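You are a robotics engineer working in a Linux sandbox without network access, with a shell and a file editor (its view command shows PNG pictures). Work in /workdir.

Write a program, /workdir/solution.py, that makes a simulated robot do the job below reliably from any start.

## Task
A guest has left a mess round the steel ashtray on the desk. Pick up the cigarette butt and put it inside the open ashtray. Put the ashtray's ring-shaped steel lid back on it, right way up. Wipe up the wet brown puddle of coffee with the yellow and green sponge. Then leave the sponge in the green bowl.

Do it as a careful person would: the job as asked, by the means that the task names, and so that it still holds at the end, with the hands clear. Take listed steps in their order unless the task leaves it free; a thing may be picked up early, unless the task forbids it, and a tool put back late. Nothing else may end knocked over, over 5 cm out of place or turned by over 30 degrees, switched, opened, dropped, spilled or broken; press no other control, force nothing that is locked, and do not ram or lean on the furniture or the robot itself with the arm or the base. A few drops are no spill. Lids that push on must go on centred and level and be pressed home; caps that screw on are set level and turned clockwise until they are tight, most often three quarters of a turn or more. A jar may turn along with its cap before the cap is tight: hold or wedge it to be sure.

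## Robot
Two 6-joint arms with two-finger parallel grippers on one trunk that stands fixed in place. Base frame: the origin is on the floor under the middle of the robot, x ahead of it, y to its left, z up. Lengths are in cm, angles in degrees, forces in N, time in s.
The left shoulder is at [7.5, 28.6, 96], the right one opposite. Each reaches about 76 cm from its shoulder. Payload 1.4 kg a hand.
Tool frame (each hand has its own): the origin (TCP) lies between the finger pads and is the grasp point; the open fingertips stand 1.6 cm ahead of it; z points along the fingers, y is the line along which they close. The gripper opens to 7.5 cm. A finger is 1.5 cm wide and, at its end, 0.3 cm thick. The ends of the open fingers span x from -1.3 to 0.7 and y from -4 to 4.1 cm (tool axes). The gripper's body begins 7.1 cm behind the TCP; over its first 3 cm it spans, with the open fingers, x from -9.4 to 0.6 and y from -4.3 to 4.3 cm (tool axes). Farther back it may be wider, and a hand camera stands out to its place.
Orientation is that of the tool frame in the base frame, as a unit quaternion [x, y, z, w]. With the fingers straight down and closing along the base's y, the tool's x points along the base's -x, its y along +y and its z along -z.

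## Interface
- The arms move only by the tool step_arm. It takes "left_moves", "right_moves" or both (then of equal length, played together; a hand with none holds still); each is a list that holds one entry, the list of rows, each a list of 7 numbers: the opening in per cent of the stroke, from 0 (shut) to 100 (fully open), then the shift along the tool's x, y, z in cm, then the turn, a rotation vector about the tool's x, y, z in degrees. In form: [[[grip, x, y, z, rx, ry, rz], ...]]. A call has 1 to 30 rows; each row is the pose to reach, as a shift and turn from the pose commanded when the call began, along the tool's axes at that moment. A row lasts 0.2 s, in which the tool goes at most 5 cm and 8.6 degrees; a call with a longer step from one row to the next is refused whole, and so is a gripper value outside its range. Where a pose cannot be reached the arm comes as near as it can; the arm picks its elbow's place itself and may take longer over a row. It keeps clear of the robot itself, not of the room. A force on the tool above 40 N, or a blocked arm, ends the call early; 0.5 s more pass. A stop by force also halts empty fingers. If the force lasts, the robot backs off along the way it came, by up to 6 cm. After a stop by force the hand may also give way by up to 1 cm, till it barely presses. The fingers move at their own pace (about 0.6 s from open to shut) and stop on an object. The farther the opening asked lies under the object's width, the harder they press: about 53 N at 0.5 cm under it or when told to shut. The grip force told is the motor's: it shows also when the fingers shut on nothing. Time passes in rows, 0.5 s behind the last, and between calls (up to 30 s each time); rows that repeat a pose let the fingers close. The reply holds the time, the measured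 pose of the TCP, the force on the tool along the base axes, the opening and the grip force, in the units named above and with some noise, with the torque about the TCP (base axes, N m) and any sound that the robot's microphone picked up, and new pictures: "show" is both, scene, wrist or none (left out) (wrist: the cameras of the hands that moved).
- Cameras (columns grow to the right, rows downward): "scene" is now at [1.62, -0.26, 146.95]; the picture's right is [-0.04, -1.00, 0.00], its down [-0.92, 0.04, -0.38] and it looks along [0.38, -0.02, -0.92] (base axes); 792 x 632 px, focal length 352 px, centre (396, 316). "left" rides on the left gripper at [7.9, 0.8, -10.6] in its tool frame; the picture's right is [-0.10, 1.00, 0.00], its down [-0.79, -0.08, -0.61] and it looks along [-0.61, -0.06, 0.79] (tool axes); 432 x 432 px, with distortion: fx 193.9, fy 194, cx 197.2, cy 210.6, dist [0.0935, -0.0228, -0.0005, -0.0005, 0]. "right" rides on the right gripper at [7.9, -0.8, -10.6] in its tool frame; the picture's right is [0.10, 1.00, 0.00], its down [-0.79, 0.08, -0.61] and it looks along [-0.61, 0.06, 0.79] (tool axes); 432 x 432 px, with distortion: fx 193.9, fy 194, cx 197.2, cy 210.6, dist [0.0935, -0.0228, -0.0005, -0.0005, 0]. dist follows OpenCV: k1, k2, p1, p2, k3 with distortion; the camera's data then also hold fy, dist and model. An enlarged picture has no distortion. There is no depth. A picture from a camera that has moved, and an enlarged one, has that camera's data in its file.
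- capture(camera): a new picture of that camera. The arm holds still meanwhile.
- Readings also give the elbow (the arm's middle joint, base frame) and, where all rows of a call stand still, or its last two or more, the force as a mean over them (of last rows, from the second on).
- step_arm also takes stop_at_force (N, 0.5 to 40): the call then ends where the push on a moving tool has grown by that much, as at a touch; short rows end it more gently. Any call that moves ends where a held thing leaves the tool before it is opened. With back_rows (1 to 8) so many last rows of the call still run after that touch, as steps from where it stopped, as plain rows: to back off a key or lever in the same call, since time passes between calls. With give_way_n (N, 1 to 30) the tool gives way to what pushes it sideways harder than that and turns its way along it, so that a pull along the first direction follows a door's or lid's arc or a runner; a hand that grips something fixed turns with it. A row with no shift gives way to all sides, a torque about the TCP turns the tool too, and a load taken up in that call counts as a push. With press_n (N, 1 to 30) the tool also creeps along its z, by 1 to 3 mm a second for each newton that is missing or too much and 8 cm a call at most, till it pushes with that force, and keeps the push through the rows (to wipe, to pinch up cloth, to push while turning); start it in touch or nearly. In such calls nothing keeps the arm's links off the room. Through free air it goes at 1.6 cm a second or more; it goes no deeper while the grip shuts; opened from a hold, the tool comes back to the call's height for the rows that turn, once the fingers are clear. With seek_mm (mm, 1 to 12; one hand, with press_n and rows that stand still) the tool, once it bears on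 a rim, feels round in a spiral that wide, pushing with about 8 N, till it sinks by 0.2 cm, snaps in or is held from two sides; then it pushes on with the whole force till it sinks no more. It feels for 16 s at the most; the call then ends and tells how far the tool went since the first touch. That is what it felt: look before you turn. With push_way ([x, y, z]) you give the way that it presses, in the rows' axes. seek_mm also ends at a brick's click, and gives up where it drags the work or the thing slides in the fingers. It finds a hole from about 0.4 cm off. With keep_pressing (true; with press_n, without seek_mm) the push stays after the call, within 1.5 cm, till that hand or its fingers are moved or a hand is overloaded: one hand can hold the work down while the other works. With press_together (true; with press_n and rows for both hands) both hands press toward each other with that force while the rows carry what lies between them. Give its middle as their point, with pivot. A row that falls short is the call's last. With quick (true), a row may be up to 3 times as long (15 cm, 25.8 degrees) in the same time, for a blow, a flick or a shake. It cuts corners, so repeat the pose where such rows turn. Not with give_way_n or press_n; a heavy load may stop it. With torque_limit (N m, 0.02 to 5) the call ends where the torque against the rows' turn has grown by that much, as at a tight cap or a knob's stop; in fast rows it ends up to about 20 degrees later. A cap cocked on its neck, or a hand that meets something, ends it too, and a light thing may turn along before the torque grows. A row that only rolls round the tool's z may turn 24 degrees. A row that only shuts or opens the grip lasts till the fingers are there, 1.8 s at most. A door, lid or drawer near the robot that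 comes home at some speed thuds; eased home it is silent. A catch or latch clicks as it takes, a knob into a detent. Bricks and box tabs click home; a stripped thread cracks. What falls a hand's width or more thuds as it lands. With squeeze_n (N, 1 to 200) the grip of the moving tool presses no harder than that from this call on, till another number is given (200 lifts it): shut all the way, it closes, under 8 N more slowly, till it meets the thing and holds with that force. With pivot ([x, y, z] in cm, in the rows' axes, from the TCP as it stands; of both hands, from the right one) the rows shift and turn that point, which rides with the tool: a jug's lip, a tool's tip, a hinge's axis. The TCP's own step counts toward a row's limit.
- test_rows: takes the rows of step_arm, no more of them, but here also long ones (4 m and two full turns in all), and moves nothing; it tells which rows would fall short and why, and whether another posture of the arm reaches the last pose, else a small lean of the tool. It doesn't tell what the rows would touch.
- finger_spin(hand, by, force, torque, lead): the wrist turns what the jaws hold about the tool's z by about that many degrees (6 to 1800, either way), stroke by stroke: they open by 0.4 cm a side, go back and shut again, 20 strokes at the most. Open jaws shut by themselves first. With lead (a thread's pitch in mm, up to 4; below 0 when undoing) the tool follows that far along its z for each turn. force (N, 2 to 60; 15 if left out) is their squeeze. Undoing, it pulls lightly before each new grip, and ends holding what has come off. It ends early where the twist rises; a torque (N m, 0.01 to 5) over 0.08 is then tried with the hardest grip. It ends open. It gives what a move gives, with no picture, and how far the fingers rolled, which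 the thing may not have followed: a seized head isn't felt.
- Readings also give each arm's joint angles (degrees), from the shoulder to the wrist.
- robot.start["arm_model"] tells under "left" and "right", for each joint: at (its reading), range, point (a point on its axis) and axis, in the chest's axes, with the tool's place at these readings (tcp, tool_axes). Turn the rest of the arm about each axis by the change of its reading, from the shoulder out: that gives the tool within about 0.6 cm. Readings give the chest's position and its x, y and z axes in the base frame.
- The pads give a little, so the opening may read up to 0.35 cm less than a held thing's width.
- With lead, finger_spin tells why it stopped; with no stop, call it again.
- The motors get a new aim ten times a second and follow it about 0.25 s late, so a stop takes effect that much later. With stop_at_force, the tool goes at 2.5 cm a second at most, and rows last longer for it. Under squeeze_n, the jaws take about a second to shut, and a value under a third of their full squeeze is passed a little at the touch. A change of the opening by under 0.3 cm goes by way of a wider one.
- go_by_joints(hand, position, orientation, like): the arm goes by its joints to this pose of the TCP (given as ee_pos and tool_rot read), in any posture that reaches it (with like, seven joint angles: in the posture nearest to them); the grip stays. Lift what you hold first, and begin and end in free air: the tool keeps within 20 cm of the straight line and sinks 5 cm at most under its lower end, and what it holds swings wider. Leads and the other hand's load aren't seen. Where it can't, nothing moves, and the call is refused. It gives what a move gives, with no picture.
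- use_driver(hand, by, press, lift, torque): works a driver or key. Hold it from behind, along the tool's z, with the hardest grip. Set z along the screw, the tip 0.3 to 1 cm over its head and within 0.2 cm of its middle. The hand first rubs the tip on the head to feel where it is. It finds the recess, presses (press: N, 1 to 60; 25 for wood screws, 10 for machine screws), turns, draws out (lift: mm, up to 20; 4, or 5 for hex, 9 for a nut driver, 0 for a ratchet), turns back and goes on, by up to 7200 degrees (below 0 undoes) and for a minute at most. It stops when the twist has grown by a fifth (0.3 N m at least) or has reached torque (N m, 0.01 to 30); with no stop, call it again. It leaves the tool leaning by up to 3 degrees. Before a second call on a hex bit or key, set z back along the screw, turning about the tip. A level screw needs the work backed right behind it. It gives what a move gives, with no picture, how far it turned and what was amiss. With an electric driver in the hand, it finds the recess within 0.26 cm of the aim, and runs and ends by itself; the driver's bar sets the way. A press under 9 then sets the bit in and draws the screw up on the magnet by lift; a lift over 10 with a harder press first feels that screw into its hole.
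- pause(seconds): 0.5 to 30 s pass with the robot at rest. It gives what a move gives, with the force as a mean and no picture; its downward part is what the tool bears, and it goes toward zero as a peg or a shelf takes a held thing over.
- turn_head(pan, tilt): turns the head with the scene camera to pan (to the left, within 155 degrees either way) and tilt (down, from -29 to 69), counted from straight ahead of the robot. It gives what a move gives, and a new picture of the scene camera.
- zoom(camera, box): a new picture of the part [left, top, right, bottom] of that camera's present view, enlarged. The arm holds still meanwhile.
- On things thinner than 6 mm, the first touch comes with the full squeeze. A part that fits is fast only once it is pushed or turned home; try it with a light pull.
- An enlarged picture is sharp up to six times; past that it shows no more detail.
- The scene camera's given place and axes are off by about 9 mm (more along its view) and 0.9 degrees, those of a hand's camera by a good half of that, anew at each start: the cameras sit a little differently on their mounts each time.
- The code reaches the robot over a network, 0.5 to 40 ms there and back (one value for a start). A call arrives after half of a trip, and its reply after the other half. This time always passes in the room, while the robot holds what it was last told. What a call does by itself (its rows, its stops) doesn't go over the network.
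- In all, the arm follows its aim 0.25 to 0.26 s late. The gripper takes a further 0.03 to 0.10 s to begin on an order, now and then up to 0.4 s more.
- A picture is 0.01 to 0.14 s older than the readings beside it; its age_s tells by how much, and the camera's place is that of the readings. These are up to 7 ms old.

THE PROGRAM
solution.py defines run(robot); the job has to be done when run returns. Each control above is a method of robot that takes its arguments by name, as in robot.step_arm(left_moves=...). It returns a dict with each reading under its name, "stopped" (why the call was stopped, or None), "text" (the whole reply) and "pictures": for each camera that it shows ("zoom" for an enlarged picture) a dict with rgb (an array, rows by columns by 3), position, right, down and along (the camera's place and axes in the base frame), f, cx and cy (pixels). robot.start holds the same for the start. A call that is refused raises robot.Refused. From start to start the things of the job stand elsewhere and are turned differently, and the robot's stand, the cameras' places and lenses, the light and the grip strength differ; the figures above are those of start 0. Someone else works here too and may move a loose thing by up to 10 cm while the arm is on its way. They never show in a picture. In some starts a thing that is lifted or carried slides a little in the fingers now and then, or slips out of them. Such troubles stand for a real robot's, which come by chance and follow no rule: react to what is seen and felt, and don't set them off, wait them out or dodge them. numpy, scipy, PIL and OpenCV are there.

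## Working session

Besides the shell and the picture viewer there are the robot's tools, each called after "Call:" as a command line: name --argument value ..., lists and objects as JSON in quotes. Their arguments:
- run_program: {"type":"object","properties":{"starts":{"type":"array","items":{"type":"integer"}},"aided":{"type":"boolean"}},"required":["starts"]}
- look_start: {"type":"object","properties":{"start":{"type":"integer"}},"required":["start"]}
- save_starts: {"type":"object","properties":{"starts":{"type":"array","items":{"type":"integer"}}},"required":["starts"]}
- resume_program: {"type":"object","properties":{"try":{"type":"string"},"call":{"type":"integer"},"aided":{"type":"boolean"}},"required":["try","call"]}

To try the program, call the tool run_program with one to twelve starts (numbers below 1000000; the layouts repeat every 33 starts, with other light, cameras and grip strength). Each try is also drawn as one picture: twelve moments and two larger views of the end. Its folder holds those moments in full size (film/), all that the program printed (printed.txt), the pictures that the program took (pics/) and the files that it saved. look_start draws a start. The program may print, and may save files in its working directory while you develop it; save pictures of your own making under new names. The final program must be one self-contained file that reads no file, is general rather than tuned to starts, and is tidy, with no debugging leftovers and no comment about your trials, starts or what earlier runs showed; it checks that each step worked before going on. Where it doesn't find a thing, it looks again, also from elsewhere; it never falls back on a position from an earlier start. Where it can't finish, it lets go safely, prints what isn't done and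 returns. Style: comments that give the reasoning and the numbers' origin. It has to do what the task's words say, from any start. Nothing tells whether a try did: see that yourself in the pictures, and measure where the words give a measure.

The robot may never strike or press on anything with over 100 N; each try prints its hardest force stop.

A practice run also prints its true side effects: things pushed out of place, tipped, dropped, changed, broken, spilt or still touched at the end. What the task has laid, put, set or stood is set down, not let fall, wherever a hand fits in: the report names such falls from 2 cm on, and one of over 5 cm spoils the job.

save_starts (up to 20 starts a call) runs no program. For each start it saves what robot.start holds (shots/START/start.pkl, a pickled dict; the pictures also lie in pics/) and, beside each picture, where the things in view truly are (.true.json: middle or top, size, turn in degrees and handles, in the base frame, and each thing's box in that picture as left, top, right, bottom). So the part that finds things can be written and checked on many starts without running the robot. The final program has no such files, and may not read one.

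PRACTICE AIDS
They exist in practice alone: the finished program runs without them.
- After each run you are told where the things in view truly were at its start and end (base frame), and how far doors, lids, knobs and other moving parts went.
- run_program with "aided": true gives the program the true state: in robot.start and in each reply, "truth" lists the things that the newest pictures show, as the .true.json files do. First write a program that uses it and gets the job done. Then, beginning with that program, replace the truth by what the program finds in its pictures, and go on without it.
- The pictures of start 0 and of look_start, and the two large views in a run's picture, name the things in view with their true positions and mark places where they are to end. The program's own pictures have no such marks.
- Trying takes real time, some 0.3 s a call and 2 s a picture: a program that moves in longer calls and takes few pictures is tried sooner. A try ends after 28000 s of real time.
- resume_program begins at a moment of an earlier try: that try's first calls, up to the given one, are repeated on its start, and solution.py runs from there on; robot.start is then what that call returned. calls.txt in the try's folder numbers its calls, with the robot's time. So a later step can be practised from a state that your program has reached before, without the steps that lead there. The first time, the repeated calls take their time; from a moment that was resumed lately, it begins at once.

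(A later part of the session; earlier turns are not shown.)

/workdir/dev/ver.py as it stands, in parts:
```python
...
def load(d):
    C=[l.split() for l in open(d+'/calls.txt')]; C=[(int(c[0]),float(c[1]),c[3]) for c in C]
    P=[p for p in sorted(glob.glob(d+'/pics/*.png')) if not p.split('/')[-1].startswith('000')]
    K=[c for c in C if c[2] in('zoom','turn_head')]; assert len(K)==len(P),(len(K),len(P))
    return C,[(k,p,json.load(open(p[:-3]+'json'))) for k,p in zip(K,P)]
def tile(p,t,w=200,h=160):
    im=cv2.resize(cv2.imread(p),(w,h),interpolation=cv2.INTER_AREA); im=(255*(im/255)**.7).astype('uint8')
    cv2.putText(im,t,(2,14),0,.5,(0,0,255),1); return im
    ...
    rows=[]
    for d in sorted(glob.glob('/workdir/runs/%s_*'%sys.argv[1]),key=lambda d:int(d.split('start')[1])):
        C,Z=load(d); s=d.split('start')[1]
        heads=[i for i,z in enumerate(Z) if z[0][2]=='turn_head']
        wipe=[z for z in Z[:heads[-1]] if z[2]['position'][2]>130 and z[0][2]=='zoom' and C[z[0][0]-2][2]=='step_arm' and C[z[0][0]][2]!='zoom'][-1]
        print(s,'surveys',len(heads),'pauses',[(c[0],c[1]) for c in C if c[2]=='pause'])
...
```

Call:
run_program --starts '[64,65,86,87,89,90,91,92,93,94,95,96]'

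```text
start 64: the program ran to its end; ended at 261 s after 178 calls; force stops 0; side effects: none; picture: runs/038_start64/film.png
truly, at the start (base frame, cm): cigarette butt middle [36.2, -26.7, 75.4], turned 168.0 degrees; corner ashtray middle [58.6, -23.0, 76.7], turned 122.0 degrees; corner ashtray lid middle [38.9, -12.5, 75.7], turned 122.0 degrees; sponge middle [39.1, 19.5, 76.6]; slop bowl middle [63.1, 23.3, 78.7], turned -177.0 degrees
truly, at the end (base frame, cm): cigarette butt middle [58.4, -22.9, 75.8], turned -176.0 degrees; corner ashtray middle [58.7, -23.0, 76.7], turned 122.0 degrees; corner ashtray lid middle [58.9, -23.1, 78.3], turned 101.0 degrees; sponge middle [63.0, 23.3, 80.8]; slop bowl middle [63.1, 23.3, 78.7], turned -177.0 degrees; yellow flask middle [8.7, -60.7, 82.8], turned 180.0 degrees
truly, parts that move: right desk drawer slides from 0 (shut) to 290 (open) mm: 0 at the start, 0 to 0 on the way, 0 at the end; middle desk drawer slides from 0 (shut) to 290 (open) mm: 0 at the start, 0 to 0 on the way, 0 at the end; left desk drawer slides from 0 (shut) to 290 (open) mm: 0 at the start, 0 to 0 on the way, 0 at the end; kettle switch turns from 0 (shut) to 14 (open) degrees: 0 at the start, 0 to 0 on the way, 0 at the end; surface cleaner bottle trigger turns from 0 (shut) to 20 (open) degrees: -0 at the start, -0 to -0 on the way, -0 at the end

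start 65: the program ran to its end; ended at 317 s after 221 calls; force stops 0; side effects: none; picture: runs/038_start65/film.png
truly, at the start (base frame, cm): cigarette butt middle [52.2, -25.9, 75.4], turned 24.0 degrees; corner ashtray middle [54.1, -11.8, 76.7], turned 19.0 degrees; corner ashtray lid middle [38.6, 4.6, 75.7], turned -3.0 degrees; sponge middle [37.9, 18.4, 76.6]; slop bowl middle [55.6, 30.8, 78.5], turned -125.0 degrees; flask cap middle [8.7, -55.7, 92.6], turned -180.0 degrees; yellow flask middle [8.7, -55.7, 82.8], turned -180.0 degrees; lid middle [2.6, -65.9, 84.0], turned -130.0 degrees; crumpled tissue middle [6.4, -63.4, 73.9], its own corners [[4.7, -59.6, 76.3], [8.9, -59.4, 73.8], [9.9, -65.7, 75.7], [6.1, -66.8, 77.2]], 55% lying open; talc bottle middle [2.6, -65.9, 78.3], turned -130.0 degrees; black case lid middle [1.2, -70.9, 80.8], turned to -0.0 degrees (shut 0.0, open 120.0); black flip-top case middle [1.2, -70.9, 75.7], turned -180.0 degrees; middle desk drawer middle [53.0, 3.5, 63.8], slid to 0.0 (shut 0.0, open 29.0)
truly, at the end (base frame, cm): cigarette butt middle [54.5, -11.4, 75.8], turned 20.0 degrees; corner ashtray middle [54.1, -11.8, 76.7], turned 19.0 degrees; corner ashtray lid middle [54.3, -11.9, 78.3], turned -23.0 degrees; sponge middle [55.6, 30.8, 80.4]; slop bowl middle [55.6, 30.8, 78.5], turned -125.0 degrees; yellow flask middle [8.7, -55.7, 82.8], turned -180.0 degrees; black case lid middle [1.2, -70.9, 80.8], turned to -0.0 degrees (shut 0.0, open 120.0)
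truly, parts that move: black case lid turns from 0 (shut) to 120 (open) degrees: -0 at the start, -0 to -0 on the way, -0 at the end; middle desk drawer slides from 0 (shut) to 290 (open) mm: 0 at the start, 0 to 0 on the way, 0 at the end; right desk drawer slides from 0 (shut) to 290 (open) mm: 0 at the start, 0 to 0 on the way, 0 at the end; left desk drawer slides from 0 (shut) to 290 (open) mm: 0 at the start, 0 to 0 on the way, 0 at the end

start 86: the program ran to its end; ended at 275 s after 192 calls; force stops 0; side effects: none; picture: runs/038_start86/film.png
truly, at the start (base frame, cm): cigarette butt middle [36.9, -11.5, 75.4], turned 12.0 degrees; corner ashtray middle [53.9, -6.7, 76.7], turned 77.0 degrees; corner ashtray lid middle [38.2, -2.1, 75.7], turned 68.0 degrees; sponge middle [38.9, 16.7, 76.6]; slop bowl middle [49.2, 30.7, 78.5], turned -151.0 degrees
truly, at the end (base frame, cm): cigarette butt middle [53.9, -6.7, 75.8], turned 23.0 degrees; corner ashtray middle [53.9, -6.7, 76.7], turned 77.0 degrees; corner ashtray lid middle [54.1, -6.7, 78.3], turned 53.0 degrees; sponge middle [49.2, 30.7, 80.4]; slop bowl middle [49.2, 30.7, 78.5], turned -151.0 degrees; yellow flask middle [8.7, -55.7, 82.8], turned 180.0 degrees
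truly, parts that move: right desk drawer slides from 0 (shut) to 290 (open) mm: 0 at the start, 0 to 0 on the way, 0 at the end; middle desk drawer slides from 0 (shut) to 290 (open) mm: 0 at the start, 0 to 0 on the way, 0 at the end; left desk drawer slides from 0 (shut) to 290 (open) mm: 0 at the start, 0 to 0 on the way, 0 at the end; kettle switch turns from 0 (shut) to 14 (open) degrees: 0 at the start, 0 to 0 on the way, 0 at the end

start 87: the program ran to its end; ended at 279 s after 188 calls; force stops 0; side effects: none; picture: runs/038_start87/film.png
truly, at the start (base frame, cm): cigarette butt middle [40.4, -16.9, 75.4], turned 96.0 degrees; corner ashtray middle [57.8, -14.5, 76.7], turned -124.0 degrees; corner ashtray lid middle [42.8, -7.3, 75.7], turned 164.0 degrees; sponge middle [40.4, 23.9, 76.6]; slop bowl middle [69.3, 19.7, 78.5], turned -45.0 degrees
truly, at the end (base frame, cm): cigarette butt middle [58.5, -14.9, 75.8], turned 12.0 degrees; corner ashtray middle [58.1, -14.7, 76.7], turned -123.0 degrees; corner ashtray lid middle [58.2, -14.8, 78.3], turned 150.0 degrees; sponge middle [69.4, 19.6, 80.5]; slop bowl middle [69.4, 19.7, 78.5], turned -45.0 degrees; yellow flask middle [8.7, -55.7, 82.8], turned 180.0 degrees
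truly, parts that move: right desk drawer slides from 0 (shut) to 290 (open) mm: 0 at the start, 0 to 0 on the way, 0 at the end; middle desk drawer slides from 0 (shut) to 290 (open) mm: 0 at the start, 0 to 0 on the way, 0 at the end; left desk drawer slides from 0 (shut) to 290 (open) mm: 0 at the start, 0 to 0 on the way, 0 at the end; surface cleaner bottle trigger turns from 0 (shut) to 20 (open) degrees: -0 at the start, -0 to -0 on the way, -0 at the end

start 89: the program ran to its end; ended at 268 s after 184 calls; force stops 0; side effects: none; picture: runs/038_start89/film.png
truly, at the start (base frame, cm): cigarette butt middle [49.7, -27.1, 75.4], turned -141.0 degrees; corner ashtray middle [53.3, -18.0, 76.7], turned 6.0 degrees; corner ashtray lid middle [33.4, -12.1, 75.7], turned -52.0 degrees; sponge middle [36.5, 15.6, 76.6]; slop bowl middle [55.6, 21.2, 78.5], turned -69.0 degrees; yellow flask middle [3.7, -65.7, 82.8], turned 180.0 degrees; right desk drawer middle [48.4, -46.2, 64.1], slid to 0.0 (shut 0.0, open 29.0)
truly, at the end (base frame, cm): cigarette butt middle [52.8, -18.2, 75.8], turned -164.0 degrees; corner ashtray middle [53.2, -18.0, 76.7], turned 6.0 degrees; corner ashtray lid middle [53.3, -18.0, 78.3], turned -71.0 degrees; sponge middle [55.6, 21.1, 80.4]; slop bowl middle [55.6, 21.2, 78.5], turned -69.0 degrees; right desk drawer middle [48.4, -46.2, 64.1], slid to 0.0 (shut 0.0, open 29.0); left desk drawer middle [48.0, 46.3, 63.8], slid to 0.0 (shut 0.0, open 29.0)
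truly, parts that move: right desk drawer slides from 0 (shut) to 290 (open) mm: 0 at the start, 0 to 0 on the way, 0 at the end; left desk drawer slides from 0 (shut) to 290 (open) mm: 0 at the start, 0 to 0 on the way, 0 at the end; middle desk drawer slides from 0 (shut) to 290 (open) mm: 0 at the start, 0 to 0 on the way, 0 at the end; kettle switch turns from 0 (shut) to 14 (open) degrees: 0 at the start, 0 to 0 on the way, 0 at the end; surface cleaner bottle trigger turns from 0 (shut) to 20 (open) degrees: -0 at the start, -0 to -0 on the way, -0 at the end

start 90: the program ran to its end; ended at 282 s after 192 calls; force stops 0; side effects: none; picture: runs/038_start90/film.png
truly, at the start (base frame, cm): cigarette butt middle [39.2, -36.8, 75.4], turned -68.0 degrees; corner ashtray middle [41.2, -17.7, 76.7], turned 18.0 degrees; corner ashtray lid middle [37.9, 0.0, 75.7], turned -16.0 degrees; sponge middle [38.6, 16.1, 76.6]; slop bowl middle [62.8, 23.4, 78.7], turned 176.0 degrees
truly, at the end (base frame, cm): cigarette butt middle [41.8, -17.4, 75.8], turned 13.0 degrees; corner ashtray middle [41.1, -17.7, 76.7], turned 19.0 degrees; corner ashtray lid middle [41.3, -17.7, 78.3], turned -40.0 degrees; sponge middle [62.7, 23.4, 80.5]; slop bowl middle [62.8, 23.4, 78.7], turned 176.0 degrees; yellow flask middle [8.7, -60.7, 82.8], turned 180.0 degrees
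truly, parts that move: right desk drawer slides from 0 (shut) to 290 (open) mm: 0 at the start, 0 to 0 on the way, 0 at the end; middle desk drawer slides from 0 (shut) to 290 (open) mm: 0 at the start, 0 to 0 on the way, 0 at the end; left desk drawer slides from 0 (shut) to 290 (open) mm: 0 at the start, 0 to 0 on the way, 0 at the end; kettle switch turns from 0 (shut) to 14 (open) degrees: 0 at the start, 0 to 0 on the way, 0 at the end; surface cleaner bottle trigger turns from 0 (shut) to 20 (open) degrees: -0 at the start, -0 to -0 on the way, -0 at the end

start 91: the program ran to its end; ended at 313 s after 218 calls; force stops 0; side effects: none; picture: runs/038_start91/film.png
truly, at the start (base frame, cm): cigarette butt middle [43.2, -4.6, 75.4], turned -158.0 degrees; corner ashtray middle [57.7, -9.0, 76.7], turned -145.0 degrees; corner ashtray lid middle [38.7, 7.9, 75.7], turned -46.0 degrees; sponge middle [46.3, 26.5, 76.6]; slop bowl middle [59.9, 31.9, 78.5], turned 45.0 degrees; yellow flask middle [8.7, -50.7, 82.8], turned 180.0 degrees; crumpled tissue middle [6.4, -58.4, 73.9], its own corners [[4.7, -54.6, 76.3], [8.9, -54.4, 73.8], [9.9, -60.7, 75.7], [6.1, -61.8, 77.2]], 55% lying open; talc bottle middle [2.6, -60.9, 78.3], turned -130.0 degrees
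truly, at the end (base frame, cm): cigarette butt middle [57.3, -9.0, 75.8], turned -160.0 degrees; corner ashtray middle [58.0, -8.9, 76.7], turned -145.0 degrees; corner ashtray lid middle [58.1, -9.0, 78.3], turned -72.0 degrees; sponge middle [59.9, 31.9, 80.5]; slop bowl middle [59.9, 31.9, 78.5], turned 45.0 degrees; flask cap middle [8.7, -50.7, 92.6], turned 180.0 degrees; yellow flask middle [8.7, -50.7, 82.8], turned 180.0 degrees; talc bottle middle [2.6, -60.9, 78.3], turned -130.0 degrees
truly, parts that move: right desk drawer slides from 0 (shut) to 290 (open) mm: 0 at the start, 0 to 0 on the way, 0 at the end; socket switch turns from -7 (shut) to 7 (open) degrees: -7 at the start, -7 to -7 on the way, -7 at the end; middle desk drawer slides from 0 (shut) to 290 (open) mm: 0 at the start, 0 to 0 on the way, 0 at the end; left desk drawer slides from 0 (shut) to 290 (open) mm: 0 at the start, 0 to 0 on the way, 0 at the end; surface cleaner bottle trigger turns from 0 (shut) to 20 (open) degrees: -0 at the start, -0 to -0 on the way, -0 at the end

start 92: the program ran to its end; ended at 312 s after 210 calls; force stops 0; side effects: none; picture: runs/038_start92/film.png
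truly, at the start (base frame, cm): cigarette butt middle [33.6, -25.4, 75.4], turned 99.0 degrees; corner ashtray middle [62.2, -16.9, 76.7], turned -143.0 degrees; corner ashtray lid middle [37.0, -11.0, 75.7], turned 180.0 degrees; sponge middle [35.8, 8.1, 76.6]; slop bowl middle [50.3, 24.0, 78.5], turned -61.0 degrees; middle desk drawer middle [48.0, -6.5, 63.8], slid to 0.0 (shut 0.0, open 29.0)
truly, at the end (base frame, cm): cigarette butt middle [62.7, -15.7, 75.8], turned 12.0 degrees; corner ashtray middle [62.2, -17.0, 76.7], turned -143.0 degrees; corner ashtray lid middle [62.3, -16.9, 78.3], turned 178.0 degrees; sponge middle [50.3, 24.0, 80.4]; slop bowl middle [50.3, 24.0, 78.5], turned -61.0 degrees; yellow flask middle [3.7, -65.7, 82.8], turned 180.0 degrees; right desk drawer middle [48.4, -46.2, 64.1], slid to 0.0 (shut 0.0, open 29.0); left desk drawer middle [48.0, 46.3, 63.8], slid to 0.0 (shut 0.0, open 29.0)
truly, parts that move: middle desk drawer slides from 0 (shut) to 290 (open) mm: 0 at the start, 0 to 0 on the way, 0 at the end; left desk drawer slides from 0 (shut) to 290 (open) mm: 0 at the start, 0 to 0 on the way, 0 at the end; right desk drawer slides from 0 (shut) to 290 (open) mm: 0 at the start, 0 to 0 on the way, 0 at the end; kettle switch turns from 0 (shut) to 14 (open) degrees: 0 at the start, 0 to 0 on the way, 0 at the end

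start 93: the program ran to its end; ended at 265 s after 190 calls; force stops 0; side effects: none; picture: runs/038_start93/film.png
truly, at the start (base frame, cm): cigarette butt middle [40.3, -8.5, 75.4], turned 10.0 degrees; corner ashtray middle [39.7, -17.9, 76.7], turned 170.0 degrees; corner ashtray lid middle [33.1, 1.6, 75.7], turned -97.0 degrees; sponge middle [39.5, 22.1, 76.6]; slop bowl middle [63.2, 15.3, 78.5], turned -9.0 degrees; yellow flask middle [3.7, -55.7, 82.8], turned 180.0 degrees; crumpled tissue middle [1.4, -63.4, 73.9], its own corners [[-0.3, -59.6, 76.3], [3.9, -59.4, 73.8], [4.9, -65.7, 75.7], [1.1, -66.8, 77.2]], 55% lying open; talc bottle middle [-2.4, -65.9, 78.3], turned -130.0 degrees; middle desk drawer middle [48.0, 3.5, 63.8], slid to 0.0 (shut 0.0, open 29.0); right desk drawer middle [48.4, -36.2, 64.1], slid to 0.0 (shut 0.0, open 29.0)
truly, at the end (base frame, cm): cigarette butt middle [40.6, -16.9, 75.8], turned 19.0 degrees; corner ashtray middle [39.6, -17.8, 76.7], turned 170.0 degrees; corner ashtray lid middle [39.5, -17.8, 78.3], turned -128.0 degrees; sponge middle [63.2, 15.2, 80.7]; slop bowl middle [63.2, 15.3, 78.5], turned -9.0 degrees; yellow flask middle [3.7, -55.7, 82.8], turned 180.0 degrees; right desk drawer middle [48.4, -36.2, 64.1], slid to 0.0 (shut 0.0, open 29.0)
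truly, parts that move: middle desk drawer slides from 0 (shut) to 290 (open) mm: 0 at the start, 0 to 0 on the way, 0 at the end; right desk drawer slides from 0 (shut) to 290 (open) mm: 0 at the start, 0 to 0 on the way, 0 at the end; socket switch turns from -7 (shut) to 7 (open) degrees: -7 at the start, -7 to -7 on the way, -7 at the end; left desk drawer slides from 0 (shut) to 290 (open) mm: 0 at the start, 0 to 0 on the way, 0 at the end; kettle switch turns from 0 (shut) to 14 (open) degrees: 0 at the start, 0 to 0 on the way, 0 at the end; surface cleaner bottle trigger turns from 0 (shut) to 20 (open) degrees: -0 at the start, -0 to -0 on the way, -0 at the end

start 94: the program ran to its end; ended at 281 s after 194 calls; force stops 0; side effects: none; picture: runs/038_start94/film.png
truly, at the start (base frame, cm): cigarette butt middle [54.1, -26.1, 75.4], turned 18.0 degrees; corner ashtray middle [62.3, -17.0, 76.7], turned -65.0 degrees; corner ashtray lid middle [43.7, -14.6, 75.7], turned 109.0 degrees; sponge middle [37.6, 20.1, 76.6]; slop bowl middle [56.4, 21.3, 78.5], turned 170.0 degrees; flask cap middle [8.7, -60.7, 92.6], turned 180.0 degrees; yellow flask middle [8.7, -60.7, 82.8], turned 180.0 degrees; lid middle [2.6, -70.9, 84.0], turned -130.0 degrees; crumpled tissue middle [6.4, -68.4, 73.9], its own corners [[4.7, -64.6, 76.3], [8.9, -64.4, 73.8], [9.9, -70.7, 75.7], [6.1, -71.8, 77.2]], 55% lying open; talc bottle middle [2.6, -70.9, 78.3], turned -130.0 degrees; black case lid middle [1.2, -75.9, 80.8], turned to -0.0 degrees (shut 0.0, open 120.0); black flip-top case middle [1.2, -75.9, 75.7], turned 180.0 degrees
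truly, at the end (base frame, cm): cigarette butt middle [62.9, -16.5, 75.8], turned 15.0 degrees; corner ashtray middle [62.3, -17.0, 76.7], turned -65.0 degrees; corner ashtray lid middle [62.5, -17.0, 78.3], turned 96.0 degrees; sponge middle [56.4, 21.3, 80.5]; slop bowl middle [56.4, 21.3, 78.5], turned 170.0 degrees; yellow flask middle [8.7, -60.7, 82.8], turned 180.0 degrees
truly, parts that move: black case lid turns from 0 (shut) to 120 (open) degrees: -0 at the start, -0 to -0 on the way, -0 at the end; right desk drawer slides from 0 (shut) to 290 (open) mm: 0 at the start, 0 to 0 on the way, 0 at the end; middle desk drawer slides from 0 (shut) to 290 (open) mm: 0 at the start, 0 to 0 on the way, 0 at the end; left desk drawer slides from 0 (shut) to 290 (open) mm: 0 at the start, 0 to 0 on the way, 0 at the end; kettle switch turns from 0 (shut) to 14 (open) degrees: 0 at the start, 0 to 0 on the way, 0 at the end

start 95: the program ran to its end; ended at 272 s after 191 calls; force stops 0; side effects: none; picture: runs/038_start95/film.png
truly, at the start (base frame, cm): cigarette butt middle [34.4, -37.6, 75.4], turned 106.0 degrees; corner ashtray middle [56.8, -19.2, 76.7], turned 153.0 degrees; corner ashtray lid middle [36.6, -9.7, 75.7], turned -96.0 degrees; sponge middle [38.9, 20.8, 76.6]; slop bowl middle [54.7, 17.9, 78.5], turned -25.0 degrees; middle desk drawer middle [48.0, -1.5, 63.8], slid to 0.0 (shut 0.0, open 29.0)
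truly, at the end (base frame, cm): corner ashtray middle [56.8, -19.2, 76.7], turned 153.0 degrees; corner ashtray lid middle [57.0, -19.2, 78.3], turned -116.0 degrees; sponge middle [54.7, 17.8, 80.4]; slop bowl middle [54.7, 17.9, 78.5], turned -25.0 degrees; yellow flask middle [3.7, -60.7, 82.8], turned 180.0 degrees; right desk drawer middle [48.4, -41.2, 64.1], slid to 0.0 (shut 0.0, open 29.0); left desk drawer middle [48.0, 51.3, 63.8], slid to 0.0 (shut 0.0, open 29.0)
truly, parts that move: middle desk drawer slides from 0 (shut) to 290 (open) mm: 0 at the start, 0 to 0 on the way, 0 at the end; right desk drawer slides from 0 (shut) to 290 (open) mm: 0 at the start, 0 to 0 on the way, 0 at the end; socket switch turns from -7 (shut) to 7 (open) degrees: -7 at the start, -7 to -7 on the way, -7 at the end; left desk drawer slides from 0 (shut) to 290 (open) mm: 0 at the start, 0 to 0 on the way, 0 at the end; kettle switch turns from 0 (shut) to 14 (open) degrees: 0 at the start, 0 to 0 on the way, 0 at the end; surface cleaner bottle trigger turns from 0 (shut) to 20 (open) degrees: -0 at the start, -0 to -0 on the way, -0 at the end

start 96: the program ran to its end; ended at 269 s after 184 calls; force stops 0; side effects: none; picture: runs/038_start96/film.png
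truly, at the start (base frame, cm): cigarette butt middle [31.3, -21.5, 75.4], turned -134.0 degrees; corner ashtray middle [54.1, -27.6, 76.7], turned -125.0 degrees; corner ashtray lid middle [35.5, -9.1, 75.7], turned 116.0 degrees; sponge middle [34.5, 8.0, 76.6]; slop bowl middle [62.1, 18.1, 78.9], turned 36.0 degrees; middle desk drawer middle [48.0, -6.5, 63.8], slid to 0.0 (shut 0.0, open 29.0)
truly, at the end (base frame, cm): cigarette butt middle [53.6, -28.0, 75.8], turned 176.0 degrees; corner ashtray middle [54.1, -27.6, 76.7], turned -125.0 degrees; corner ashtray lid middle [54.3, -27.6, 78.3], turned 80.0 degrees; sponge middle [62.2, 18.1, 81.2]; slop bowl middle [62.2, 18.1, 78.9], turned 36.0 degrees; yellow flask middle [3.7, -65.7, 82.8], turned 180.0 degrees; right desk drawer middle [48.4, -46.2, 64.1], slid to 0.0 (shut 0.0, open 29.0); left desk drawer middle [48.0, 46.3, 63.8], slid to 0.0 (shut 0.0, open 29.0)
truly, parts that move: middle desk drawer slides from 0 (shut) to 290 (open) mm: 0 at the start, 0 to 0 on the way, 0 at the end; left desk drawer slides from 0 (shut) to 290 (open) mm: 0 at the start, 0 to 0 on the way, 0 at the end; right desk drawer slides from 0 (shut) to 290 (open) mm: 0 at the start, 0 to 0 on the way, 0 at the end; kettle switch turns from 0 (shut) to 14 (open) degrees: 0 at the start, 0 to 0 on the way, 0 at the end; surface cleaner bottle trigger turns from 0 (shut) to 20 (open) degrees: -0 at the start, -0 to -0 on the way, -0 at the end
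```

```bash
cd /workdir/dev; cat > ver4.py <<'EOF'
from ver import *
rows=[]
for d in sorted(glob.glob('/workdir/runs/%s_*'%sys.argv[1]),key=lambda d:int(d.split('start')[1])):
    C,Z=load(d); s=d.split('start')[1]
    heads=[i for i,z in enumerate(Z) if z[0][2]=='turn_head']
    wipe=[z for z in Z[:heads[-1]] if z[2]['position'][2]>130 and z[0][2]=='zoom' and C[z[0][0]-2][2]=='step_arm' and C[z[0][0]][2]!='zoom'][-1]
    print(s,'surveys',len(heads),'pauses',[(c[0],c[1]) for c in C if c[2]=='pause'],'printed:',repr(open(d+'/printed.txt').read()) if glob.glob(d+'/printed.txt') else None)
    def mid(p,f=.55):
        im=cv2.imread(p); h,w=im.shape[:2]; im=im[int(h*(.5-f/2)):int(h*(.5+f/2)),int(w*(.5-f/2)):int(w*(.5+f/2))]
        return (255*(cv2.resize(im,(210,168),interpolation=cv2.INTER_AREA)/255)**.65).astype('uint8')
    rows.append(np.hstack([tile(wipe[1],s,210,168),mid(Z[heads[-1]+3][1],.45),mid(Z[heads[-1]+2][1],.7)]))
if len(rows)%2: rows.append(rows[0]*0)
cv2.imwrite('ver.png',np.vstack([np.hstack(rows[i:i+2]) for i in range(0,len(rows),2)]))
EOF
python3 ver4.py 038
```

```text
64 surveys 5 pauses [] printed: ''
65 surveys 7 pauses [(24, 22.3), (76, 93.0)] printed: ''
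86 surveys 5 pauses [] printed: ''
87 surveys 5 pauses [] printed: ''
89 surveys 5 pauses [] printed: ''
90 surveys 5 pauses [] printed: ''
91 surveys 6 pauses [(24, 22.2)] printed: ''
92 surveys 6 pauses [(64, 82.7)] printed: ''
93 surveys 5 pauses [] printed: ''
94 surveys 5 pauses [] printed: ''
95 surveys 5 pauses [] printed: ''
96 surveys 5 pauses [] printed: ''
```

View /workdir/dev/ver.png

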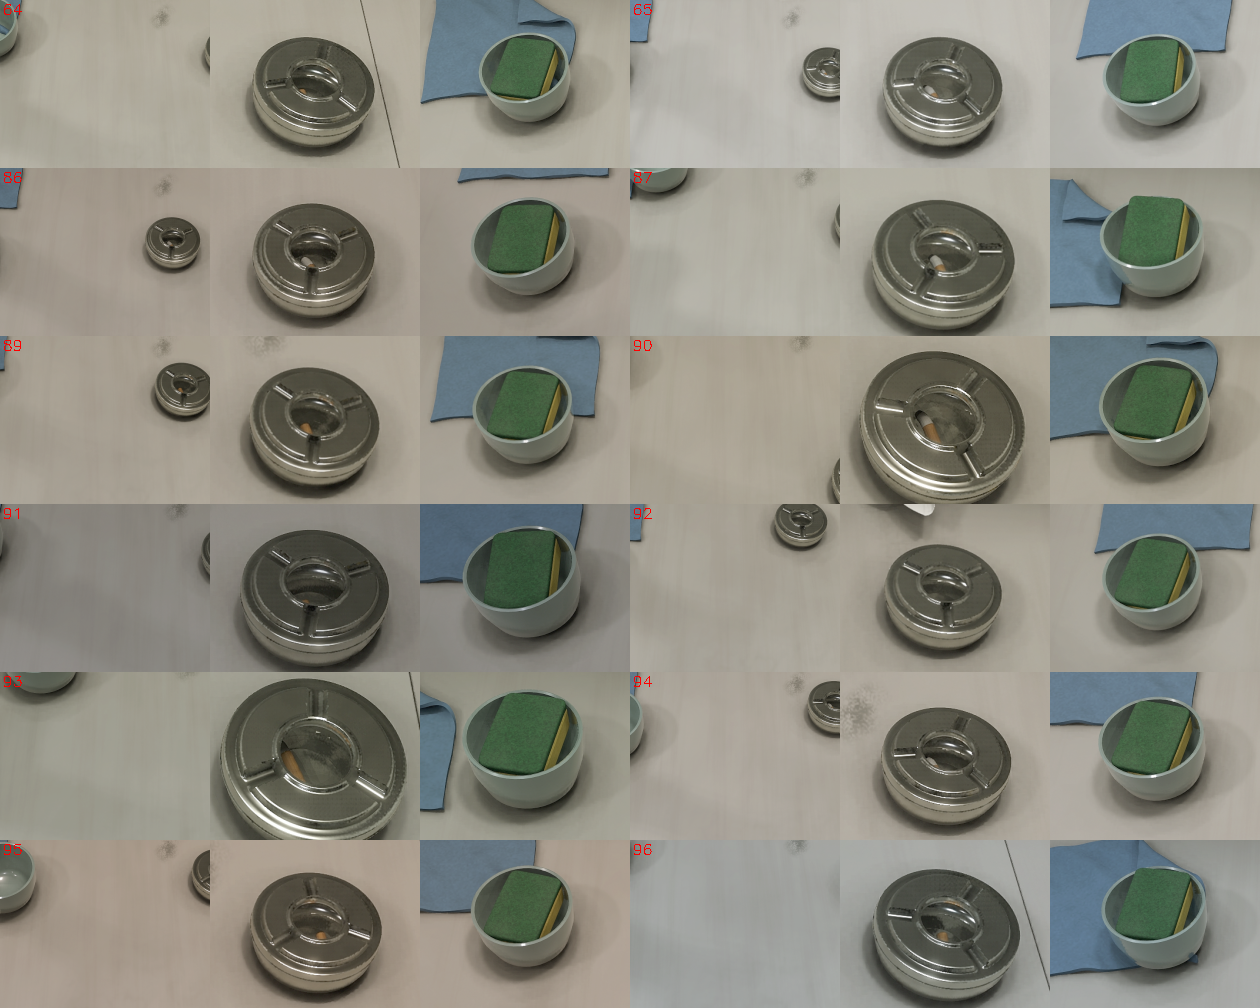

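```bash
cd /workdir/dev; cat > ver5.py <<'EOF'
from ver import *
rows=[]
for d in sorted(glob.glob('/workdir/runs/%s_*'%sys.argv[1]),key=lambda d:int(d.split('start')[1])):
    C,Z=load(d); s=d.split('start')[1]
    for c in C:
        if c[2]!='pause': continue
        H=[z for z in Z if z[0][2]=='turn_head']
        a=[z for z in H if z[0][0]<c[0]][-1]; b=[z for z in H if z[0][0]>c[0]][0]; l=[z for z in Z if z[0][0]<c[0]][-1]
        print(s,c,[x[2][:4] for x in C[c[0]-8:c[0]]],'last pic call',l[0][0])
        def crop(p): return (255*(cv2.resize(cv2.imread(p)[210:450,200:600],(450,270))/255)**.65).astype('uint8')
        rows.append(np.hstack([crop(a[1]),tile(l[1],f'{s} call {c[0]}',270,270),crop(b[1])]))
cv2.imwrite('a.png',np.vstack(rows))
EOF
python3 ver5.py 038
```

```text
65 (24, 22.3, 'pause') ['step', 'step', 'zoom', 'step', 'zoom', 'step', 'zoom', 'paus'] last pic call 23
65 (76, 93.0, 'pause') ['zoom', 'zoom', 'zoom', 'zoom', 'step', 'zoom', 'zoom', 'paus'] last pic call 75
91 (24, 22.2, 'pause') ['step', 'step', 'zoom', 'step', 'zoom', 'step', 'zoom', 'paus'] last pic call 23
92 (64, 82.7, 'pause') ['zoom', 'zoom', 'step', 'zoom', 'step', 'zoom', 'zoom', 'paus'] last pic call 63
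```

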